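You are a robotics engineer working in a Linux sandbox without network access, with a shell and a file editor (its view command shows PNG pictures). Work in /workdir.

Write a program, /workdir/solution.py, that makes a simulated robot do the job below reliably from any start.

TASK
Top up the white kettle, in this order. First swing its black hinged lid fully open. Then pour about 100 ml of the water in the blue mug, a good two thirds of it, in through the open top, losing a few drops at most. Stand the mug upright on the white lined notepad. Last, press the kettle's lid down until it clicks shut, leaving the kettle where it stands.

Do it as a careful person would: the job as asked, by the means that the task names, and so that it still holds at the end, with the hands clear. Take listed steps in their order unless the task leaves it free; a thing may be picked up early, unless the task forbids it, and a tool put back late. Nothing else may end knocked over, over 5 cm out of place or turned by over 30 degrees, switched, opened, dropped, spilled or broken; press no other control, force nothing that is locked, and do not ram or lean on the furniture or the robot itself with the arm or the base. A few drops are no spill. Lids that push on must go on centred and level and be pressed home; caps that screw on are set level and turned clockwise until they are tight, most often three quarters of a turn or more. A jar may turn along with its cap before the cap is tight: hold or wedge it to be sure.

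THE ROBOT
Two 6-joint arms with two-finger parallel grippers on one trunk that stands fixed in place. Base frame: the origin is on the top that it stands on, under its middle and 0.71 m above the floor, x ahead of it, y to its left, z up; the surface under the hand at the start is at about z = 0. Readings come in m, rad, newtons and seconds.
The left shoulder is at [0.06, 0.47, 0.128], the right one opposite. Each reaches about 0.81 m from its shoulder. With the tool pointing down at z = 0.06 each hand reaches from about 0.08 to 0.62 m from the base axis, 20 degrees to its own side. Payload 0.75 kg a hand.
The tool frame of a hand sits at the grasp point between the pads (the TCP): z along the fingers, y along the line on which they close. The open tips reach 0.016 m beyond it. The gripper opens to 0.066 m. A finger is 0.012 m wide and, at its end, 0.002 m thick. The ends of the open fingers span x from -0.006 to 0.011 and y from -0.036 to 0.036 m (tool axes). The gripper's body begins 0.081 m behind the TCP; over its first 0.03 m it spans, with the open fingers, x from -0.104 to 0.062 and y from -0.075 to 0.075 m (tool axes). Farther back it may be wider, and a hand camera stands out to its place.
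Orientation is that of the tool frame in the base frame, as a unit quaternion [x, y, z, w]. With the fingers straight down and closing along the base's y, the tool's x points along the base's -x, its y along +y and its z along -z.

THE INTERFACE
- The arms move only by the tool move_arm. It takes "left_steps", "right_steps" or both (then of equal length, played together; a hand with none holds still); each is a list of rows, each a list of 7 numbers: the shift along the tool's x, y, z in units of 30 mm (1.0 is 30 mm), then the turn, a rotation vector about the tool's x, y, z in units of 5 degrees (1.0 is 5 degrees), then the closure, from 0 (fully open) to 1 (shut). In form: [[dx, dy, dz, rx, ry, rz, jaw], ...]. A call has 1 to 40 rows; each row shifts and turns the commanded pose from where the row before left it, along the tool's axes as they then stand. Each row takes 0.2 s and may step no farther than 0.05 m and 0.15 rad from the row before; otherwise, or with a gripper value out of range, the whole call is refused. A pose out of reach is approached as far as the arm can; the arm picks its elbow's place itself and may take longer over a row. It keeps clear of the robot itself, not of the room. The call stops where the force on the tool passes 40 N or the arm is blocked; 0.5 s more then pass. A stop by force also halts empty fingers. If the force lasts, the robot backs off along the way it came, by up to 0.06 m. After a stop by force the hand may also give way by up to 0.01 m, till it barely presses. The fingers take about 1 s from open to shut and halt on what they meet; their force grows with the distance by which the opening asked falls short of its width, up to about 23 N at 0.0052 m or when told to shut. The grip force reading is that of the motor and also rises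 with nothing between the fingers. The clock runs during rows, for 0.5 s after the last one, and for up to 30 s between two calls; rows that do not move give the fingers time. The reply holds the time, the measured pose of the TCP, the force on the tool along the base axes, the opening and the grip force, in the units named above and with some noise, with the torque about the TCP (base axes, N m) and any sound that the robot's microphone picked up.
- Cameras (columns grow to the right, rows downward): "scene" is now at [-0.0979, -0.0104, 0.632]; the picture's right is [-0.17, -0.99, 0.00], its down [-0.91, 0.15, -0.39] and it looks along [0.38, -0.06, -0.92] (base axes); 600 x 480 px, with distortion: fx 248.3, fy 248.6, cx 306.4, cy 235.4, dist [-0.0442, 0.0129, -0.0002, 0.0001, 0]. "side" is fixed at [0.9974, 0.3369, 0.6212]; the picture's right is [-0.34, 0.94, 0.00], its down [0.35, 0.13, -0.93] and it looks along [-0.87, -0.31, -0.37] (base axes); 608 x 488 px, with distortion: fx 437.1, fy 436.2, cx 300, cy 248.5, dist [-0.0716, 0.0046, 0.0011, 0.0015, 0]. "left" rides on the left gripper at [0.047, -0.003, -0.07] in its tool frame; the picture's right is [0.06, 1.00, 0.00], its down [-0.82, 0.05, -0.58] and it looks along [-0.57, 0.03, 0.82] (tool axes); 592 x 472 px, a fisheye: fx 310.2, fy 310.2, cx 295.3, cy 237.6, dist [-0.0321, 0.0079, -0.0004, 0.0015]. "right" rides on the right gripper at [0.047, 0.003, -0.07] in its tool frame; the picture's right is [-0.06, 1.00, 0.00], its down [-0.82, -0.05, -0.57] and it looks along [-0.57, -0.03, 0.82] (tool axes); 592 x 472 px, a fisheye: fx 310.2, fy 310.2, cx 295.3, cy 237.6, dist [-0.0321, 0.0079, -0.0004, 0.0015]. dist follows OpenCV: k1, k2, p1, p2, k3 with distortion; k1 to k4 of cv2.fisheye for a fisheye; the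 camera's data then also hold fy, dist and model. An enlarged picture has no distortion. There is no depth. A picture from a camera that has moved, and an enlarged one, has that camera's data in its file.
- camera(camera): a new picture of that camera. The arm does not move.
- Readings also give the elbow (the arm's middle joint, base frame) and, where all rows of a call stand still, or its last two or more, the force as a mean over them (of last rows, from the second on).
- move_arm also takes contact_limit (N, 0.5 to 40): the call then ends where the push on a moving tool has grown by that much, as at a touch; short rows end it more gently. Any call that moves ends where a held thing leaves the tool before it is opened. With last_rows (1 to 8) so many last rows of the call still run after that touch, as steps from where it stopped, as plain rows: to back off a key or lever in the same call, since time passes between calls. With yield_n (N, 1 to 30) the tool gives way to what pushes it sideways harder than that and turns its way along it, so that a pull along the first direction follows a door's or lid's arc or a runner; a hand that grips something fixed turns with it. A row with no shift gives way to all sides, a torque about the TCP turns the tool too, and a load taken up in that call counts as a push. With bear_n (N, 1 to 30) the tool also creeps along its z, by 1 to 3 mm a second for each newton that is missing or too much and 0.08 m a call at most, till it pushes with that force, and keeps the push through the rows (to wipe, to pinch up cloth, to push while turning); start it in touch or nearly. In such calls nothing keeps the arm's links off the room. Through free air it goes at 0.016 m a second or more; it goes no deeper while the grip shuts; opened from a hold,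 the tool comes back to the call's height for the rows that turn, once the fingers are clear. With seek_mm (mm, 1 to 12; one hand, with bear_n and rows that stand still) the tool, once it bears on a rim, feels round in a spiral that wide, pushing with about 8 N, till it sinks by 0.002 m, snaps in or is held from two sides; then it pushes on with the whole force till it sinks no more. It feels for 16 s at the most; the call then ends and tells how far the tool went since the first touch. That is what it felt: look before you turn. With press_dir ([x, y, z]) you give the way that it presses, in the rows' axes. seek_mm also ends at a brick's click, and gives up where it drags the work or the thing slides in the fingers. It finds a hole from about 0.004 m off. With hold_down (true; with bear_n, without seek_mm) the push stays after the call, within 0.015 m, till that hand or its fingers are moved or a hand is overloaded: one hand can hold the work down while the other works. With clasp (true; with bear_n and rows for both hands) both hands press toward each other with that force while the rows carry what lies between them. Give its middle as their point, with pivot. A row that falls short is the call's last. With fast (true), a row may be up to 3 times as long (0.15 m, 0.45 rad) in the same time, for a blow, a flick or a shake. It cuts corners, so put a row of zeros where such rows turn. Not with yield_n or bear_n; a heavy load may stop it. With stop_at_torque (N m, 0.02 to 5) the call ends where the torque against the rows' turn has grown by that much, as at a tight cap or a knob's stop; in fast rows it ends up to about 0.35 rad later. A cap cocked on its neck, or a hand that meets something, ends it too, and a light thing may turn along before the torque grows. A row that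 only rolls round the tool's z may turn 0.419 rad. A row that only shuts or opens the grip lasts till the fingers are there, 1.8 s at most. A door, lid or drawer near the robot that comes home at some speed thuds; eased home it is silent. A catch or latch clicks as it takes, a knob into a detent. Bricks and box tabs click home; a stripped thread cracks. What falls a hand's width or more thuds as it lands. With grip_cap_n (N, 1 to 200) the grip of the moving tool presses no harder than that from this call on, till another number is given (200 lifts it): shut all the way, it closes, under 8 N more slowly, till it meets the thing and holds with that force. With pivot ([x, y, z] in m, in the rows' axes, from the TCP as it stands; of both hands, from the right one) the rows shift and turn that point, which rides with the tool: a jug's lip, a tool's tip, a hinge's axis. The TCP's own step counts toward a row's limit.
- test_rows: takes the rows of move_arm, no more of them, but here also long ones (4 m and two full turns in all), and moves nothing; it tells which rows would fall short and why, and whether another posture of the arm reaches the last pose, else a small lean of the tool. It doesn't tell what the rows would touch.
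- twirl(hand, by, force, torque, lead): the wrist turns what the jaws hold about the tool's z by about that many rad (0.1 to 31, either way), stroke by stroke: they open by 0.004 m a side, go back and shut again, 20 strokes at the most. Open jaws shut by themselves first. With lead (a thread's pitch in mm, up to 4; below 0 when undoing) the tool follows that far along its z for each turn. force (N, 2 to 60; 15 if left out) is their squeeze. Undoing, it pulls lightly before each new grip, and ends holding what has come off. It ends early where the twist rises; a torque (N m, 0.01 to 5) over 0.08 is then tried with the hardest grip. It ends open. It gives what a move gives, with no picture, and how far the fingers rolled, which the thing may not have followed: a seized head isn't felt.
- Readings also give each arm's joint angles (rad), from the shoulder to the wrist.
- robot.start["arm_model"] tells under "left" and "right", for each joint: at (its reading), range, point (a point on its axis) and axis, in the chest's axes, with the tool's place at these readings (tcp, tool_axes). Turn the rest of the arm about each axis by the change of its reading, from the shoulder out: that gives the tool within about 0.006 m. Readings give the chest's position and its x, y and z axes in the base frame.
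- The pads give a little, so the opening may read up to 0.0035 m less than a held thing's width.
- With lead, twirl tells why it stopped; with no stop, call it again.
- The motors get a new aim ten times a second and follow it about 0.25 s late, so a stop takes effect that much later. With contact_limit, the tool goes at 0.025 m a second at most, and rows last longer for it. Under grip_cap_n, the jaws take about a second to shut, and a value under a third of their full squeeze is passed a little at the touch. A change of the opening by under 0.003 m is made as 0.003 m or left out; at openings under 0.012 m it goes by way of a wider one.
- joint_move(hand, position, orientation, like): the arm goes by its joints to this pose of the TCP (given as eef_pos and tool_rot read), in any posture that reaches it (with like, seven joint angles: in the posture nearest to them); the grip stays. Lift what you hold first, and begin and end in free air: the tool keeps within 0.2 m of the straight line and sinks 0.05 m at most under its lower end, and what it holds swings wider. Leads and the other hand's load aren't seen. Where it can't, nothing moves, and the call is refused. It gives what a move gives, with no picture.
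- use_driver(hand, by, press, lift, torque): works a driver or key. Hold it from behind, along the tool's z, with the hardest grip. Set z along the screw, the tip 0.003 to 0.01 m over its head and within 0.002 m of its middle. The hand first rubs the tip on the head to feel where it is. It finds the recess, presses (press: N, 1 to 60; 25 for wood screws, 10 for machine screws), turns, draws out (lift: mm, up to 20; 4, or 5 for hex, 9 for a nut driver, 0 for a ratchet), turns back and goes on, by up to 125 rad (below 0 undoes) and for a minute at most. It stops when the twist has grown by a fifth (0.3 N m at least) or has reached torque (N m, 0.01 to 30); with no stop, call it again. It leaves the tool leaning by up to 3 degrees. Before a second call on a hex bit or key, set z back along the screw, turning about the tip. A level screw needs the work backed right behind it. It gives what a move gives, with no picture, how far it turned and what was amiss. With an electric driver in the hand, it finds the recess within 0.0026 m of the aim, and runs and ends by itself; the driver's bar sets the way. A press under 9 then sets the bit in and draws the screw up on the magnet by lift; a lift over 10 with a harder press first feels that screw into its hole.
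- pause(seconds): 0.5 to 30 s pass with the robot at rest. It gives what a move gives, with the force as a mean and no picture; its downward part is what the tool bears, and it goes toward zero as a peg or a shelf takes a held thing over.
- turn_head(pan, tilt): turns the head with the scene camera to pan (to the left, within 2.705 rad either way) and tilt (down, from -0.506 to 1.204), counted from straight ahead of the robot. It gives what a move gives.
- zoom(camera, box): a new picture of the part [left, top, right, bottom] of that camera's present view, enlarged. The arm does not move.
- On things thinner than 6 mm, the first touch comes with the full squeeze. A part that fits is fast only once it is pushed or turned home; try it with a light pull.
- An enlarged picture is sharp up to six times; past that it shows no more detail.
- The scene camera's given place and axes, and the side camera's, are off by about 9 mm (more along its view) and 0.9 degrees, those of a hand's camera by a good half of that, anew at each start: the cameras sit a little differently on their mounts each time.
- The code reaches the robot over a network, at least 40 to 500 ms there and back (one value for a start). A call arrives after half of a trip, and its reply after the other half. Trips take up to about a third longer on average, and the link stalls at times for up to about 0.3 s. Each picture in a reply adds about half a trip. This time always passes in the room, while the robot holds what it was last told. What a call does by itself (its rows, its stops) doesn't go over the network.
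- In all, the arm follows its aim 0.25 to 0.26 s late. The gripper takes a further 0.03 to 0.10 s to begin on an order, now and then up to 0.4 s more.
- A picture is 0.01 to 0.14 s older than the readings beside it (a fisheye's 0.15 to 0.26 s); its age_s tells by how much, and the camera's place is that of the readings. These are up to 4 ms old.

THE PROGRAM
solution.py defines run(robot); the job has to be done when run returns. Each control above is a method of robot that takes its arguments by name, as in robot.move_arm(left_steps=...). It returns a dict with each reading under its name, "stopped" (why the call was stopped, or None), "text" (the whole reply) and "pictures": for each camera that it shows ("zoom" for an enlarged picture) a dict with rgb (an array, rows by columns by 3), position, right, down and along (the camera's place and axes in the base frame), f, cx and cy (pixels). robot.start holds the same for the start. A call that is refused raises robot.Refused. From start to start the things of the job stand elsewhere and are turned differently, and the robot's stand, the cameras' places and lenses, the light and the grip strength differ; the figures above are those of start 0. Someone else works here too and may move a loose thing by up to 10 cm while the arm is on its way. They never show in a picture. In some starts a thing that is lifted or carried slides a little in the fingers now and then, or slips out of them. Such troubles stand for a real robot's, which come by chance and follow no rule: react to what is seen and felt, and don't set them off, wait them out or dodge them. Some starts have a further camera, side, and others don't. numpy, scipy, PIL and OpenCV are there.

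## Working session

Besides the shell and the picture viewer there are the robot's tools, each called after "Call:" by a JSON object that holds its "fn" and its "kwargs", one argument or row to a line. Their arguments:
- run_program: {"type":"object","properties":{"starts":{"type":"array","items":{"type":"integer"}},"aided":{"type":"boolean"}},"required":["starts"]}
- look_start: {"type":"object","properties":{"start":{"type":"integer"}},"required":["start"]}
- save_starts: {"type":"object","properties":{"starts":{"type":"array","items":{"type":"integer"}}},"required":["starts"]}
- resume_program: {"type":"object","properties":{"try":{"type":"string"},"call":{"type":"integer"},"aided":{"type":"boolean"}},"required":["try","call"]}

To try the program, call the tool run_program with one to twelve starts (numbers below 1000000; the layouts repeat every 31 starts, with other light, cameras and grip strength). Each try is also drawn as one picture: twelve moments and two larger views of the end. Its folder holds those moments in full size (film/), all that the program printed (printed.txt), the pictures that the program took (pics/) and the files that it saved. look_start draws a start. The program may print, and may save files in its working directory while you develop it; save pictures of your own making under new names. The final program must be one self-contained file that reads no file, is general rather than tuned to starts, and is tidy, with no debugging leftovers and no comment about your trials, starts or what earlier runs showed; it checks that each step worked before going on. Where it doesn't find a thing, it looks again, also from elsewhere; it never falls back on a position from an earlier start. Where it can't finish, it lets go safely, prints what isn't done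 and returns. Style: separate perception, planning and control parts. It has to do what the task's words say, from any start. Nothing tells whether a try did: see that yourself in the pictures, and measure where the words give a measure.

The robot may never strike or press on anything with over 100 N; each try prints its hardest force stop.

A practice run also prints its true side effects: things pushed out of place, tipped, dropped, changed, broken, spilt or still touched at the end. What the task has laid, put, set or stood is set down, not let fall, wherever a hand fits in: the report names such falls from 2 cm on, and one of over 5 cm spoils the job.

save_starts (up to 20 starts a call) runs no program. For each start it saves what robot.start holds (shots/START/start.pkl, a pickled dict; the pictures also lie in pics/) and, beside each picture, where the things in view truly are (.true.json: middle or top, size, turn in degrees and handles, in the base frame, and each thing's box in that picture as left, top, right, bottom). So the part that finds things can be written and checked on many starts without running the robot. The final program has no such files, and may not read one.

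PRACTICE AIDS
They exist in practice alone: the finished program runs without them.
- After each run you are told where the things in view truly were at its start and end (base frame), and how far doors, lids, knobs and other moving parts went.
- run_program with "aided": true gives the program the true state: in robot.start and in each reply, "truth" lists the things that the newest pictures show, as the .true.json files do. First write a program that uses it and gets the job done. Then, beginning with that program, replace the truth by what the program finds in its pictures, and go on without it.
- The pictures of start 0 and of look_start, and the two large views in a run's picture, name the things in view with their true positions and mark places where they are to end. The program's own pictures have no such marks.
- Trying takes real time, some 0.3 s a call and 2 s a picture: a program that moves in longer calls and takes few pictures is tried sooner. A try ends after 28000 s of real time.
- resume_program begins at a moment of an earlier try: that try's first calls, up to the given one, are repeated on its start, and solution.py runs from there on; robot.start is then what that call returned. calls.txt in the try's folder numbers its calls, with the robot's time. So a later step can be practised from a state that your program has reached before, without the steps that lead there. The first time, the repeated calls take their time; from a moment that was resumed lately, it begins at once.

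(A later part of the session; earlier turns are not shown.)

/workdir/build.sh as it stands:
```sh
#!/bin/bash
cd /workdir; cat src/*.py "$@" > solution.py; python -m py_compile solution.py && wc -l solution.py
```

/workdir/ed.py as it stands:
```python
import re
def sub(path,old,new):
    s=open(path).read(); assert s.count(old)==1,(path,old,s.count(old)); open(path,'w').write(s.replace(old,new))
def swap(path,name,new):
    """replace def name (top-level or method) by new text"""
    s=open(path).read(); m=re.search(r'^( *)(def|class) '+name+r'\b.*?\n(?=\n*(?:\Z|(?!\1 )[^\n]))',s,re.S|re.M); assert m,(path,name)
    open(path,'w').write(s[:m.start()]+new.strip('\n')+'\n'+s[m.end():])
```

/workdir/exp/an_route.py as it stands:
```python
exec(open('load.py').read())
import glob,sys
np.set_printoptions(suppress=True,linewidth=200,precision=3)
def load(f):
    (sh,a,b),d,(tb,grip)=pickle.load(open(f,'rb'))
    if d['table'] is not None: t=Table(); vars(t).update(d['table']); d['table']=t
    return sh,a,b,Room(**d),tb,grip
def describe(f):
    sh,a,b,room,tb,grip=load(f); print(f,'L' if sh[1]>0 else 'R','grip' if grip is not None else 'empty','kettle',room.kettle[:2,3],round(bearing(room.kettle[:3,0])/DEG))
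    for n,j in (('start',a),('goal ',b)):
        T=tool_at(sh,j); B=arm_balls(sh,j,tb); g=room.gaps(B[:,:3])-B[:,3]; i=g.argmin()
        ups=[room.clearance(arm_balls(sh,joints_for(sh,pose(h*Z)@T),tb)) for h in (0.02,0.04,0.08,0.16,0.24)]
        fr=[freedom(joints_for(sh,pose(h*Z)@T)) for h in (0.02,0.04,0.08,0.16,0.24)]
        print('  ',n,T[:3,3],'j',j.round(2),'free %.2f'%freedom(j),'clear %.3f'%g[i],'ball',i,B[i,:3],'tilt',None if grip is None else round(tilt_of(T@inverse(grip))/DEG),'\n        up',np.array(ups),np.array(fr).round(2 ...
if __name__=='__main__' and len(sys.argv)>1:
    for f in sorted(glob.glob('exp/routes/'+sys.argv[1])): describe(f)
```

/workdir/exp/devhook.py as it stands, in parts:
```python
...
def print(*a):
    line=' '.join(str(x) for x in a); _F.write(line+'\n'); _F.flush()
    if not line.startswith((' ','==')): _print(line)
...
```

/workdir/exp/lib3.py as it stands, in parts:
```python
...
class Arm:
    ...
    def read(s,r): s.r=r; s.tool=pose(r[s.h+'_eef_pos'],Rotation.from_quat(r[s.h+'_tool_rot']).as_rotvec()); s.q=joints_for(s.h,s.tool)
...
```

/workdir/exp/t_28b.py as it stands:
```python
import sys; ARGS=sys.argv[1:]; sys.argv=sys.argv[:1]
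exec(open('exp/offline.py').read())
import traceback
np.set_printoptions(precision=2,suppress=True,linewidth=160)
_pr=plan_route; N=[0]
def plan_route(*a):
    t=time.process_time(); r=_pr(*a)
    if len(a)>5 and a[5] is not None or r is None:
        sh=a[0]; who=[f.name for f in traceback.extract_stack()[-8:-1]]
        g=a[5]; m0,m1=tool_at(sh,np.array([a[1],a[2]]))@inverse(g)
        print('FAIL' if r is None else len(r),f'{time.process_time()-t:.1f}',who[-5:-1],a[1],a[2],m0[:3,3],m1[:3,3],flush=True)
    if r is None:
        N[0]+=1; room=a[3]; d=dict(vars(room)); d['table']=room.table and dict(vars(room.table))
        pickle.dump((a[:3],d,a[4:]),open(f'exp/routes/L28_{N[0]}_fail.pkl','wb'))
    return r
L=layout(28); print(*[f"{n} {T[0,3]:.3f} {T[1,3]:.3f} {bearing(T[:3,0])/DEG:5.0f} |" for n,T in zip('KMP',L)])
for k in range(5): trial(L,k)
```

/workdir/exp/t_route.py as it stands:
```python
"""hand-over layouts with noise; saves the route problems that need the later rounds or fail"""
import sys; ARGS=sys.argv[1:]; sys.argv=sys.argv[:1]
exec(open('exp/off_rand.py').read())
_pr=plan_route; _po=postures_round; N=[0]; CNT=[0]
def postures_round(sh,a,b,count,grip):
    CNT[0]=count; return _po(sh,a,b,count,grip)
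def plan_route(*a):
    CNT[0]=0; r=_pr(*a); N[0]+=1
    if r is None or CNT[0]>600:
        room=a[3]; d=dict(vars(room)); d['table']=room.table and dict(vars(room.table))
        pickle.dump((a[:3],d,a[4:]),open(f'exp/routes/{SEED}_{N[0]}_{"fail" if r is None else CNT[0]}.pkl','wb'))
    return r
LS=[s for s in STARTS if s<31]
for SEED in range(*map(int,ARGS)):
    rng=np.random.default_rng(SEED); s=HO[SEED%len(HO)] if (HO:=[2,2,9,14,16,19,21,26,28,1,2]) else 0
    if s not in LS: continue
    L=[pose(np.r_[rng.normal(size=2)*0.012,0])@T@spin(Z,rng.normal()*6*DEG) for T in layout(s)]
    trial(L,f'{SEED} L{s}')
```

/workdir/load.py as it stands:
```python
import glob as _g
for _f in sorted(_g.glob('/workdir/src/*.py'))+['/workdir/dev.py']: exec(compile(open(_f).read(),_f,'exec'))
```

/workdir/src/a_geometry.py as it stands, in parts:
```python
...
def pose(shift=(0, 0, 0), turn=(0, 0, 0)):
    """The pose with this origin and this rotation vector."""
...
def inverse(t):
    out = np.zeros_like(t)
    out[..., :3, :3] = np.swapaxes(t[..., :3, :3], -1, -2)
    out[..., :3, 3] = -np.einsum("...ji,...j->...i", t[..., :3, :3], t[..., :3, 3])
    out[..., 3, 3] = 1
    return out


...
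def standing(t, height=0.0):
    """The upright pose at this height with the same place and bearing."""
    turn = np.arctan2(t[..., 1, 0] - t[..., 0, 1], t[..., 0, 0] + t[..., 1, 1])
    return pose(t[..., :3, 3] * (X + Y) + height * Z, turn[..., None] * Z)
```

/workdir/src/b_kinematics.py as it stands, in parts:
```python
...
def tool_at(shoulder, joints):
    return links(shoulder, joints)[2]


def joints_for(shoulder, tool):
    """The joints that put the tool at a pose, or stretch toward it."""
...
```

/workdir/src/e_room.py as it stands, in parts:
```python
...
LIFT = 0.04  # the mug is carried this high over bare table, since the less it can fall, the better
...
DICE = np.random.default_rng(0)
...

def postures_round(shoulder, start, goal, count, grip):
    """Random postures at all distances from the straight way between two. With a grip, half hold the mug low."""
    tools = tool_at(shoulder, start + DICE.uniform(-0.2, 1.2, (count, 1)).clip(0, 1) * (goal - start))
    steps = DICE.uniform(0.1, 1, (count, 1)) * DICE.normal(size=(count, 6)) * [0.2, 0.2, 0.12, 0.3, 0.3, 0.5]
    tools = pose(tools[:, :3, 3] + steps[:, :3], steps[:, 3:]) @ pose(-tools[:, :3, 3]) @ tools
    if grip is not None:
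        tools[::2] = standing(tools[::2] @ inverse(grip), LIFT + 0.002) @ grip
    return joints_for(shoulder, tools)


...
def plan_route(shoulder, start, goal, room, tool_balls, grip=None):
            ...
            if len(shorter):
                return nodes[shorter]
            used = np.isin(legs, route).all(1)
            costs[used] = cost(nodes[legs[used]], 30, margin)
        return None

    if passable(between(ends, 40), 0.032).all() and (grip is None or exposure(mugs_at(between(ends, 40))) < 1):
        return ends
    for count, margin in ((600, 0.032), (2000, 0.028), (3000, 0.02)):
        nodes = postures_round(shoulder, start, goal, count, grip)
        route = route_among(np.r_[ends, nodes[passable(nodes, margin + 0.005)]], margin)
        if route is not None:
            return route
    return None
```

```bash
cd /workdir && sed -i 's/m1\[:3,3\],flush=True)/m1[:3,3],flush=True,file=sys.stderr)/' exp/t_28b.py && python exp/t_28b.py 2>&1
```

```text
4 0.6 ['pass_mug', 'set_down', 'bring_over', 'carry_mug'] [ 1.46 -0.03  2.02  0.    1.16 -0.02] [ 1.32  0.23  1.68 -0.    1.24  2.72] [ 0.13 -0.16  0.04] [ 0.13 -0.07  0.04]
5 0.5 ['pour_water', 'tip', 'tip', 'carry_mug'] [-1.48  0.59  1.1  -0.    1.45  1.31] [-0.97  0.15  1.29 -0.47  0.99 -1.32] [ 0.12 -0.08  0.04] [ 0.28 -0.04  0.25]
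5 0.2 ['pour_water', 'gauge', 'bring_over', 'carry_mug'] [-0.97  0.15  1.29 -0.47  0.99 -1.32] [-1.72 -0.16  2.16  0.    1.14 -1.37] [ 0.28 -0.04  0.25] [0.02 0.23 0.04]
5 2.1 ['pass_mug', 'set_down', 'bring_over', 'carry_mug'] [-1.72 -0.16  2.16  0.    1.14 -1.37] [-1.49  0.52  1.22 -0.    1.4   0.95] [0.02 0.23 0.04] [ 0.13 -0.05  0.04]
3 0.6 ['stand_mug', 'set_down', 'bring_over', 'carry_mug'] [ 1.39  0.17  1.76 -0.    1.21  1.39] [ 0.53  0.16  1.74 -0.    1.25  1.23] [ 0.12 -0.05  0.04] [ 0.42 -0.24  0.05]
K 0.239 0.085  -176 | M 0.131 -0.156     5 | P 0.416 -0.241   114 |
0 ok picks 3 t201 high 28 low 45 free 0.10 vias 3 cpu 14  lidl(210,20,20) pourl3.5 lidl(210,20,20)
4 0.5 ['pass_mug', 'set_down', 'bring_over', 'carry_mug'] [ 1.46 -0.03  2.02  0.    1.16 -0.02] [ 1.32  0.23  1.68 -0.    1.24  2.72] [ 0.13 -0.16  0.04] [ 0.13 -0.07  0.04]
4 0.1 ['pour_water', 'tip', 'tip', 'carry_mug'] [-1.48  0.59  1.1  -0.    1.45  1.31] [-0.97  0.15  1.29 -0.47  0.99 -1.32] [ 0.12 -0.08  0.04] [ 0.28 -0.04  0.25]
5 0.2 ['pour_water', 'gauge', 'bring_over', 'carry_mug'] [-0.97  0.15  1.29 -0.47  0.99 -1.32] [-1.72 -0.16  2.16  0.    1.14 -1.37] [ 0.28 -0.04  0.25] [0.03 0.23 0.04]
FAIL 1.9 ['pass_mug', 'set_down', 'bring_over', 'carry_mug'] [-1.72 -0.16  2.16  0.    1.14 -1.37] [-1.49  0.52  1.22  0.    1.4   0.95] [0.02 0.23 0.04] [ 0.13 -0.05  0.04]
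1 FAIL stand_mug: the left arm has no free route picks 2 t110 high 23 low 19 free 0.14 vias 3 cpu 11  lidl(210,20,20) pourl3.5
4 0.7 ['pass_mug', 'set_down', 'bring_over', 'carry_mug'] [ 1.46 -0.03  2.02  0.    1.16 -0.02] [ 1.32  0.23  1.68 -0.    1.24  2.72] [ 0.13 -0.16  0.04] [ 0.13 -0.07  0.04]
4 0.1 ['pour_water', 'tip', 'tip', 'carry_mug'] [-1.48  0.59  1.1  -0.    1.45  1.31] [-0.97  0.15  1.29 -0.47  0.99 -1.32] [ 0.12 -0.08  0.04] [ 0.28 -0.04  0.25]
6 0.9 ['pour_water', 'gauge', 'bring_over', 'carry_mug'] [-0.97  0.15  1.29 -0.47  0.99 -1.32] [-1.72 -0.16  2.16  0.    1.14 -1.37] [ 0.28 -0.04  0.25] [0.02 0.23 0.04]
FAIL 2.2 ['pass_mug', 'set_down', 'bring_over', 'carry_mug'] [-1.72 -0.16  2.16  0.    1.14 -1.37] [-1.49  0.52  1.22 -0.    1.4   0.95] [0.02 0.23 0.04] [ 0.13 -0.05  0.04]
2 FAIL stand_mug: the left arm has no free route picks 2 t110 high 26 low 17 free 0.04 vias 4 cpu 11  lidl(210,20,20) pourl3.5
4 0.6 ['pass_mug', 'set_down', 'bring_over', 'carry_mug'] [ 1.46 -0.03  2.02  0.    1.16 -0.02] [ 1.32  0.23  1.68 -0.    1.24  2.72] [ 0.13 -0.16  0.04] [ 0.13 -0.07  0.04]
5 0.1 ['pour_water', 'tip', 'tip', 'carry_mug'] [-1.48  0.59  1.1  -0.    1.45  1.31] [-0.97  0.15  1.29 -0.47  0.99 -1.32] [ 0.12 -0.08  0.04] [ 0.28 -0.04  0.25]
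5 0.2 ['pour_water', 'gauge', 'bring_over', 'carry_mug'] [-0.97  0.15  1.29 -0.47  0.99 -1.32] [-1.72 -0.16  2.16  0.    1.14 -1.37] [ 0.28 -0.04  0.25] [0.02 0.22 0.04]
6 0.8 ['pass_mug', 'set_down', 'bring_over', 'carry_mug'] [-1.72 -0.16  2.16  0.    1.14 -1.37] [-1.49  0.52  1.22  0.    1.4   0.95] [0.02 0.23 0.04] [ 0.13 -0.05  0.04]
3 0.5 ['stand_mug', 'set_down', 'bring_over', 'carry_mug'] [ 1.39  0.17  1.76 -0.    1.21  1.39] [ 0.53  0.16  1.74 -0.    1.25  1.23] [ 0.12 -0.05  0.04] [ 0.42 -0.24  0.05]
3 ok picks 3 t199 high 34 low 35 free 0.05 vias 4 cpu 12  lidl(210,20,20) pourl3.5 lidl(210,20,20)
5 0.6 ['pass_mug', 'set_down', 'bring_over', 'carry_mug'] [ 1.46 -0.03  2.02  0.    1.16 -0.02] [ 1.32  0.23  1.68 -0.    1.24  2.72] [ 0.13 -0.16  0.04] [ 0.13 -0.07  0.04]
5 0.1 ['pour_water', 'tip', 'tip', 'carry_mug'] [-1.48  0.59  1.1  -0.    1.45  1.31] [-0.97  0.15  1.29 -0.47  0.99 -1.32] [ 0.12 -0.08  0.04] [ 0.28 -0.04  0.25]
6 0.2 ['pour_water', 'gauge', 'bring_over', 'carry_mug'] [-0.97  0.15  1.29 -0.47  0.99 -1.32] [-1.72 -0.16  2.16  0.    1.14 -1.37] [ 0.28 -0.04  0.25] [0.02 0.22 0.04]
FAIL 1.9 ['pass_mug', 'set_down', 'bring_over', 'carry_mug'] [-1.72 -0.16  2.16  0.    1.14 -1.37] [-1.49  0.52  1.22  0.    1.4   0.95] [0.02 0.23 0.04] [ 0.13 -0.05  0.04]
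4 FAIL stand_mug: the left arm has no free route picks 2 t113 high 25 low 21 free 0.07 vias 4 cpu 10  lidl(210,20,20) pourl3.5
```

```bash
cd /workdir && ls exp/routes | head -80; ls exp; cat exp/t_route2.py 2>/dev/null
```

```text
11_129_2000.pkl
14_133_2000.pkl
15_148_3000.pkl
17_159_fail.pkl
19_163_2000.pkl
19_166_3000.pkl
19_169_2000.pkl
19_173_3000.pkl
19_174_2000.pkl
21_193_2000.pkl
21_194_2000.pkl
22_220_2000.pkl
22_221_2000.pkl
22_222_3000.pkl
22_226_2000.pkl
22_228_2000.pkl
23_215_2000.pkl
25_235_2000.pkl
25_237_2000.pkl
26_257_2000.pkl
26_262_3000.pkl
26_264_fail.pkl
29_287_2000.pkl
2_39_2000.pkl
30_294_2000.pkl
30_300_3000.pkl
31_297_fail.pkl
32_326_2000.pkl
34_336_3000.pkl
36_363_3000.pkl
36_364_2000.pkl
37_353_2000.pkl
37_359_2000.pkl
3_35_2000.pkl
40_402_3000.pkl
40_409_2000.pkl
40_413_2000.pkl
41_397_fail.pkl
42_431_3000.pkl
42_435_2000.pkl
43_409_2000.pkl
43_410_2000.pkl
45_437_2000.pkl
47_452_2000.pkl
47_453_2000.pkl
47_454_2000.pkl
48_495_3000.pkl
49_475_2000.pkl
4_54_3000.pkl
51_496_2000.pkl
51_502_2000.pkl
51_504_3000.pkl
52_527_fail.pkl
54_541_3000.pkl
56_562_3000.pkl
58_581_2000.pkl
58_582_2000.pkl
59_583_2000.pkl
5_57_2000.pkl
5_58_3000.pkl
5_62_2000.pkl
62_619_3000.pkl
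62_629_2000.pkl
62_631_2000.pkl
63_625_2000.pkl
63_626_2000.pkl
63_627_2000.pkl
63_631_3000.pkl
64_639_2000.pkl
64_645_2000.pkl
64_647_fail.pkl
65_647_2000.pkl
6_64_fail.pkl
7_80_2000.pkl
9_102_2000.pkl
9_106_2000.pkl
9_94_3000.pkl
L28_1_fail.pkl
L28_2_fail.pkl
L28_3_fail.pkl
an1.py
an2.py
an3.py
an_route.py
an_route2.py
devhook.py
drops.py
e1.py
e2.py
e3.py
e4.py
e5.py
e6.py
force_lean.py
g1.py
g2.py
g3.py
g4.py
g5.py
inject.py
kfit.py
kfit2.py
kviews.pkl
lib.py
lib2.py
lib3.py
mfit.py
off_rand.py
offline.py
pourx.py
r1.py
routes
shapes0.py
show_cover.py
t_28.py
t_28b.py
t_clut.py
t_cover.py
t_far.py
t_far2.py
t_far3.py
t_far4.py
t_find.py
t_fric.py
t_fric2.py
t_gauge.py
t_handle.py
t_held.py
t_lag.py
t_lean.py
t_level0.py
t_lid.py
t_lid2.py
t_lid3.py
t_moved.py
t_names.py
t_plan.py
t_puddle.py
t_route.py
t_route2.py
t_slip.py
t_survey.py
t_tab.py
v1.py
vis.py
x_fast.py
xs.py
import sys; A=sys.argv[1:]; sys.argv=sys.argv[:1]
exec(open('exp/an_route.py').read())
_po=postures_round; CNT=[0]
def postures_round(sh,a,b,count,grip):
    CNT[0]=count; return _po(sh,a,b,count,grip)
res={}
for f in sorted(g for p in A for g in glob.glob('exp/routes/'+p)):
    sh,a,b,room,tb,grip=load(f); t=time.process_time(); r=plan_route(sh,a,b,room,tb,grip); t=time.process_time()-t
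    old=f.split('_')[-1][:-4]; new='fail' if r is None else CNT[0]; res.setdefault((old,new),[]).append(t)
    if old=='fail' or r is None:
        o=''
        if r is not None:
            J=between(r,60); o=f"vias {len(r)-2} minclear {room.clearance(arm_balls(sh,J,tb)).min():.3f} len {np.linalg.norm(np.diff(r,axis=0)*JOINT_WEIGHTS,axis=1).sum():.2f}"
        print(f,new,f'{t:.1f}s',o,flush=True)
for k,v in sorted(res.items(),key=str): print(k,len(v),f'{np.mean(v):.1f}s')
```

```bash
cd /workdir && cat exp/an_route.py | head -20; cat > exp/t_route3.py <<'EOF'
import sys; A=sys.argv[1:]; sys.argv=sys.argv[:1]
exec(open('exp/an_route.py').read())
np.set_printoptions(precision=2,suppress=True,linewidth=160)
CNT=[0]
def variant(rise, rounds):
    def pr(shoulder,start,goal,count,grip):
        CNT[0]=count
        tools = tool_at(shoulder, start + DICE.uniform(-0.2, 1.2, (count, 1)).clip(0, 1) * (goal - start))
        steps = DICE.uniform(0.1, 1, (count, 1)) * DICE.normal(size=(count, 6)) * [0.2, 0.2, 0.12, 0.3, 0.3, 0.5]
        if count in rounds: steps[:,2]+=DICE.uniform(0,rise,count)
        tools = pose(tools[:, :3, 3] + steps[:, :3], steps[:, 3:]) @ pose(-tools[:, :3, 3]) @ tools
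        if grip is not None:
            tools[::2] = standing(tools[::2] @ inverse(grip), LIFT + 0.002) @ grip
        return joints_for(shoulder, tools)
    return pr
files=sorted(glob.glob('exp/routes/*fail.pkl'))
for rise,rounds in eval(A[0]):
    postures_round=variant(rise,rounds); out=[]; T=0
    for f in files:
        sh,a,b,room,tb,grip=load(f); n=[]
        for k in range(3):
            t=time.process_time(); r=plan_route(sh,a,b,room,tb,grip); T+=time.process_time()-t
            n.append('x' if r is None else str(CNT[0]//1000))
        out.append(''.join(n))
    print(rise,rounds,' '.join(out),f'{T/len(files)/3:.1f}s',flush=True)
EOF
ls exp/routes/*fail*; (python exp/t_route3.py "[(0,()),(0.2,(2000,3000)),(0.3,(3000,))]" > /tmp/o0.txt 2>&1 & python exp/t_route3.py "[(0.3,(2000,3000)),(0.4,(2000,3000)),(0.25,(600,2000,3000))]" > /tmp/o1.txt 2>&1; wait); cat /tmp/o0.txt /tmp/o1.txt
```

```text
exec(open('load.py').read())
import glob,sys
np.set_printoptions(suppress=True,linewidth=200,precision=3)
def load(f):
    (sh,a,b),d,(tb,grip)=pickle.load(open(f,'rb'))
    if d['table'] is not None: t=Table(); vars(t).update(d['table']); d['table']=t
    return sh,a,b,Room(**d),tb,grip
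def describe(f):
    sh,a,b,room,tb,grip=load(f); print(f,'L' if sh[1]>0 else 'R','grip' if grip is not None else 'empty','kettle',room.kettle[:2,3],round(bearing(room.kettle[:3,0])/DEG))
    for n,j in (('start',a),('goal ',b)):
        T=tool_at(sh,j); B=arm_balls(sh,j,tb); g=room.gaps(B[:,:3])-B[:,3]; i=g.argmin()
        ups=[room.clearance(arm_balls(sh,joints_for(sh,pose(h*Z)@T),tb)) for h in (0.02,0.04,0.08,0.16,0.24)]
        fr=[freedom(joints_for(sh,pose(h*Z)@T)) for h in (0.02,0.04,0.08,0.16,0.24)]
        print('  ',n,T[:3,3],'j',j.round(2),'free %.2f'%freedom(j),'clear %.3f'%g[i],'ball',i,B[i,:3],'tilt',None if grip is None else round(tilt_of(T@inverse(grip))/DEG),'\n        up',np.array(ups),np.array(fr).round(2))
if __name__=='__main__' and len(sys.argv)>1:
    for f in sorted(glob.glob('exp/routes/'+sys.argv[1])): describe(f)
exp/routes/17_159_fail.pkl
exp/routes/26_264_fail.pkl
exp/routes/31_297_fail.pkl
exp/routes/41_397_fail.pkl
exp/routes/52_527_fail.pkl
exp/routes/64_647_fail.pkl
exp/routes/6_64_fail.pkl
exp/routes/L28_1_fail.pkl
exp/routes/L28_2_fail.pkl
exp/routes/L28_3_fail.pkl
0 () 000 xxx 022 2xx 000 000 333 x3x xx3 xxx 1.7s
0.2 (2000, 3000) 000 332 022 222 000 000 000 222 202 222 1.0s
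0.3 (3000,) 000 333 220 333 000 000 200 333 333 332 1.5s
0.3 (2000, 3000) 000 323 222 222 000 000 000 222 222 222 1.2s
0.4 (2000, 3000) 000 233 222 222 000 000 002 222 222 222 1.1s
0.25 (600, 2000, 3000) 000 332 022 002 000 000 000 000 020 000 0.8s
```

```bash
cd /workdir && python - <<'EOF'
from ed import *
p='src/e_room.py'
sub(p,'''def postures_round(shoulder, start, goal, count, grip):
    """Random postures at all distances from the straight way between two. With a grip, half hold the mug low."""''','''def postures_round(shoulder, start, goal, count, rise, grip):
    """Random postures round the straight way between two, and above it. With a grip, half hold the mug low."""''')
sub(p,'''    tools = pose(tools[:, :3, 3] + steps[:, :3], steps[:, 3:]) @''','''    steps[:, 2] += DICE.uniform(0, rise, count)
    tools = pose(tools[:, :3, 3] + steps[:, :3], steps[:, 3:]) @''')
sub(p,'''    for count, margin in ((600, 0.032), (2000, 0.028), (3000, 0.02)):
        nodes = postures_round(shoulder, start, goal, count, grip)''','''    for count, rise, margin in ((600, 0, 0.032), (2000, 0.25, 0.028), (3000, 0.25, 0.02)):
        nodes = postures_round(shoulder, start, goal, count, rise, grip)''')
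sub('exp/t_route.py','''def postures_round(sh,a,b,count,grip):
    CNT[0]=count; return _po(sh,a,b,count,grip)''','''def postures_round(sh,a,b,count,rise,grip):
    CNT[0]=count; return _po(sh,a,b,count,rise,grip)''')
EOF
mkdir -p exp/routes_old && mv exp/routes/*.pkl exp/routes_old/; (timeout 560 python exp/t_route.py 0 66 2 > /tmp/o0.txt 2>&1 & timeout 560 python exp/t_route.py 1 66 2 > /tmp/o1.txt 2>&1; wait); cat /tmp/o0.txt /tmp/o1.txt | sort -n | cut -c1-110; ls exp/routes | grep -c fail
```

```text
0 L2 ok picks 3 t198 high 21 low 34 free 0.11 vias 3 cpu 10  lidr(180,-40,-10) pourl3.1 lidr(180,-40,-10)
1 L2 ok picks 3 t191 high 29 low 31 free 0.10 vias 5 cpu 10  lidl(75,-30,-30) pourl3.1 lidl(75,-30,-30)
2 L9 ok picks 3 t175 high 19 low 30 free 0.13 vias 3 cpu 8  lidr(150,-50,-30) pourl2.8 lidr(150,-50,-30)
3 L14 ok picks 3 t195 high 28 low 30 free 0.07 vias 5 cpu 9  lidl(135,-30,-30) pourl2.6 lidl(135,-30,-30)
4 L16 ok picks 3 t198 high 40 low 34 free 0.02 vias 4 cpu 10  lidr(165,-50,-10) pourl3.4 lidr(165,-50,-10)
5 L19 ok picks 3 t187 high 24 low 28 free 0.14 vias 2 cpu 10  lidl(75,-50,-50) pourl3.4 lidl(75,-50,-50)
6 L21 ok picks 3 t173 high 14 low 26 free 0.04 vias 1 cpu 13  lidr(75,-80,-90) pourl3.4 lidr(75,-80,-90)
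7 L26 ok picks 3 t186 high 23 low 33 free 0.14 vias 3 cpu 10  lidl(60,-40,-40) pourl3.2 lidl(60,-40,-40)
8 L28 ok picks 1 t129 high 18 low 11 free 0.09 vias 3 cpu 8  lidl(315,20,20) pourr2.7 lidl(315,20,20)
9 L1 ok picks 3 t190 high 29 low 29 free 0.14 vias 3 cpu 12  lidr(330,30,20) pourl3.2 lidr(330,30,20)
10 L2 ok picks 3 t188 high 26 low 31 free 0.12 vias 5 cpu 12  lidr(180,-40,-10) pourl3.0 lidr(180,-40,-10)
11 L2 ok picks 3 t189 high 22 low 33 free 0.10 vias 3 cpu 12  lidl(75,-40,-40) pourl3.1 lidl(75,-40,-40)
12 L2 ok picks 3 t185 high 22 low 30 free 0.08 vias 4 cpu 11  lidl(60,-40,-40) pourl3.1 lidl(60,-40,-40)
13 L9 ok picks 3 t174 high 20 low 23 free 0.10 vias 2 cpu 9  lidr(315,40,20) LEAN pourl2.8 lidr(315,40,20)
14 L14 ok picks 3 t189 high 29 low 28 free 0.09 vias 4 cpu 8  lidl(150,-30,-30) pourl2.9 lidl(150,-30,-30)
15 L16 ok picks 3 t191 high 27 low 31 free 0.01 vias 4 cpu 9  lidr(0,40,0) pourl3.4 lidr(0,40,0)
16 L19 ok picks 3 t186 high 23 low 31 free 0.04 vias 5 cpu 8  lidl(75,-50,-50) pourl3.4 lidl(75,-50,-50)
17 L21 ok picks 3 t173 high 14 low 26 free 0.10 vias 1 cpu 9  lidr(90,-70,-90) pourl3.4 lidr(90,-70,-90)
18 L26 ok picks 3 t183 high 27 low 26 free 0.19 vias 3 cpu 10  lidl(60,-50,-50) pourl3.4 lidl(60,-50,-50)
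19 L28 ok picks 3 t190 high 30 low 34 free 0.04 vias 4 cpu 10  lidl(210,20,20) pourl3.5 lidl(210,20,20)
20 L1 ok picks 3 t181 high 25 low 30 free 0.12 vias 3 cpu 9  lidr(0,30,0) pourl3.3 lidr(0,30,0)
21 L2 ok picks 3 t206 high 38 low 37 free 0.03 vias 6 cpu 8  lidl(60,-20,-20) pourl3.1 lidl(60,-20,-20)
22 L2 ok picks 3 t202 high 35 low 36 free 0.02 vias 4 cpu 9  lidl(225,40,40) pourl2.8 lidl(225,40,40)
23 L2 ok picks 3 t194 high 31 low 30 free 0.09 vias 4 cpu 7  lidl(75,-30,-30) pourl3.0 lidl(75,-30,-30)
24 L9 ok picks 3 t174 high 20 low 28 free 0.09 vias 3 cpu 6  lidr(135,-50,-30) pourl2.9 lidr(135,-50,-30)
25 L14 ok picks 3 t186 high 26 low 32 free 0.12 vias 4 cpu 10  lidl(150,-30,-30) pourl3.3 lidl(150,-30,-30)
26 L16 ok picks 3 t185 high 27 low 32 free 0.08 vias 3 cpu 10  lidr(165,-40,-10) pourl3.4 lidr(165,-40,-10)
27 L19 ok picks 3 t178 high 24 low 25 free 0.14 vias 3 cpu 8  lidl(75,-50,-50) pourl3.4 lidl(75,-50,-50)
28 L21 ok picks 3 t165 high 15 low 26 free 0.14 vias 1 cpu 10  lidl(285,-80,-90) pourl3.4 lidl(285,-80,-90)
29 L26 ok picks 3 t186 high 24 low 32 free 0.06 vias 4 cpu 10  lidl(75,-40,-40) pourl3.3 lidl(75,-40,-40)
30 L28 ok picks 3 t195 high 28 low 33 free 0.02 vias 4 cpu 12  lidl(180,-10,-10) pourl3.5 lidl(180,-10,-10)
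31 L1 ok picks 3 t185 high 27 low 29 free 0.12 vias 4 cpu 10  lidr(15,30,10) pourl3.3 lidr(15,30,10)
32 L2 ok picks 3 t183 high 23 low 32 free 0.07 vias 4 cpu 9  lidl(75,-30,-30) pourl3.0 lidl(75,-30,-30)
33 L2 ok picks 3 t184 high 24 low 33 free 0.16 vias 5 cpu 8  lidr(180,-40,-10) pourl3.1 lidr(180,-40,-10)
34 L2 ok picks 3 t190 high 30 low 30 free 0.03 vias 4 cpu 9  lidr(330,40,20) pourl3.4 lidr(330,40,20)
35 L9 ok picks 3 t179 high 22 low 26 free 0.02 vias 4 cpu 6  lidr(135,-50,-30) pourl3.0 lidr(135,-50,-30)
36 L14 ok picks 3 t206 high 30 low 33 free 0.03 vias 4 cpu 10  lidl(315,20,20) pourl3.5 lidl(315,20,20)
37 L16 ok picks 3 t195 high 29 low 35 free 0.11 vias 6 cpu 10  lidl(225,40,40) pourl3.1 lidl(225,40,40)
38 L19 ok picks 3 t182 high 24 low 27 free 0.14 vias 4 cpu 9  lidl(75,-50,-50) pourl3.4 lidl(75,-50,-50)
39 L21 ok picks 3 t166 high 15 low 25 free 0.21 vias 2 cpu 10  lidl(285,-80,-90) pourl3.4 lidl(285,-80,-90)
40 L26 ok picks 3 t193 high 30 low 27 free 0.05 vias 4 cpu 12  lidl(60,-40,-40) pourl3.1 lidl(60,-40,-40)
41 L28 ok picks 3 t187 high 30 low 29 free 0.00 vias 4 cpu 12  lidl(210,10,10) pourl3.5 lidl(210,10,10)
42 L1 ok picks 3 t195 high 32 low 30 free 0.03 vias 4 cpu 11  lidr(180,-30,-10) pourl3.4 lidr(180,-30,-10)
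43 L2 ok picks 3 t186 high 24 low 31 free 0.03 vias 3 cpu 12  lidl(60,-30,-30) pourl2.8 lidl(60,-30,-30)
44 L2 ok picks 3 t185 high 24 low 31 free 0.07 vias 3 cpu 10  lidl(90,-30,-30) pourl3.1 lidl(90,-30,-30)
45 L2 ok picks 3 t193 high 34 low 30 free 0.19 vias 4 cpu 11  lidr(180,-40,-10) pourl3.1 lidr(180,-40,-10)
46 L9 ok picks 3 t187 high 20 low 33 free 0.01 vias 4 cpu 7  lidr(135,-50,-30) pourl3.2 lidr(135,-50,-30)
47 L14 ok picks 3 t199 high 32 low 28 free 0.04 vias 4 cpu 11  lidl(330,20,20) pourl3.3 lidl(330,20,20)
48 L16 ok picks 3 t200 high 32 low 31 free 0.10 vias 4 cpu 10  lidl(45,-50,-50) pourl3.4 lidl(45,-50,-50)
49 L19 ok picks 3 t177 high 24 low 23 free 0.10 vias 4 cpu 10  lidl(75,-50,-50) pourl3.4 lidl(75,-50,-50)
50 L21 ok picks 2 t134 high 14 low 20 free 0.13 vias 1 cpu 8  lidl(285,-80,-90) pourl2.9 lidl(285,-80,-90)
51 L26 ok picks 3 t183 high 28 low 27 free 0.12 vias 3 cpu 10  lidl(75,-40,-40) pourl3.4 lidl(75,-40,-40)
52 L28 ok picks 3 t195 high 33 low 35 free 0.01 vias 4 cpu 12  lidl(210,10,10) pourl3.5 lidl(210,10,10)
53 L1 ok picks 3 t181 high 26 low 33 free 0.18 vias 3 cpu 12  lidr(180,-30,-10) pourl3.4 lidr(180,-30,-10)
54 L2 ok picks 3 t188 high 27 low 30 free 0.12 vias 3 cpu 9  lidr(165,-40,-10) pourl3.3 lidr(165,-40,-10)
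55 L2 ok picks 3 t189 high 26 low 31 free 0.17 vias 3 cpu 10  lidr(195,-30,-10) pourl3.0 lidr(195,-30,-10)
56 L2 ok picks 3 t191 high 26 low 32 free 0.17 vias 3 cpu 9  lidr(345,40,10) pourl3.4 lidr(345,40,10)
57 L9 ok picks 3 t175 high 19 low 27 free 0.12 vias 4 cpu 6  lidr(105,-50,-40) pourl2.7 lidr(105,-50,-40)
58 L14 ok picks 3 t207 high 28 low 36 free 0.04 vias 5 cpu 10  lidl(330,20,20) pourl3.3 lidl(330,20,20)
59 L16 ok picks 3 t192 high 29 low 26 free 0.10 vias 4 cpu 10  lidl(45,-60,-60) pourl3.0 lidl(45,-60,-60)
60 L19 ok picks 3 t187 high 22 low 30 free 0.02 vias 4 cpu 11  lidl(75,-50,-50) pourl3.4 lidl(75,-50,-50)
61 L21 ok picks 3 t168 high 14 low 28 free 0.20 vias 1 cpu 10  lidl(300,-80,-90) pourl3.4 lidl(300,-80,-90)
62 L26 ok picks 3 t191 high 33 low 28 free 0.13 vias 5 cpu 10  lidr(180,-40,-10) pourl3.2 lidr(180,-40,-10)
63 L28 ok picks 3 t198 high 28 low 32 free 0.00 vias 3 cpu 12  lidl(0,0,0) pourl3.5 lidl(0,0,0)
64 L1 ok picks 3 t199 high 30 low 31 free 0.08 vias 4 cpu 11  lidr(30,30,20) pourl3.3 lidr(315,40,20)
65 L2 ok picks 3 t185 high 25 low 31 free 0.18 vias 4 cpu 9  lidr(345,40,10) pourl3.3 lidr(345,40,10)
0
```

```bash
cd /workdir && awk 'length>120{print FILENAME": "FNR": "length}' src/*.py; ./build.sh && rm -rf src_bak_035 && cp -r src src_bak_035 && cp solution.py cand_035.py && python -m pyflakes solution.py 2>&1 | head; grep -n "open(\|truth\|pickle" solution.py
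```

```text
1970 solution.py
python3.13: No module named pyflakes
421:    doubt is the covariance of the step from the guess to the truth."""
```

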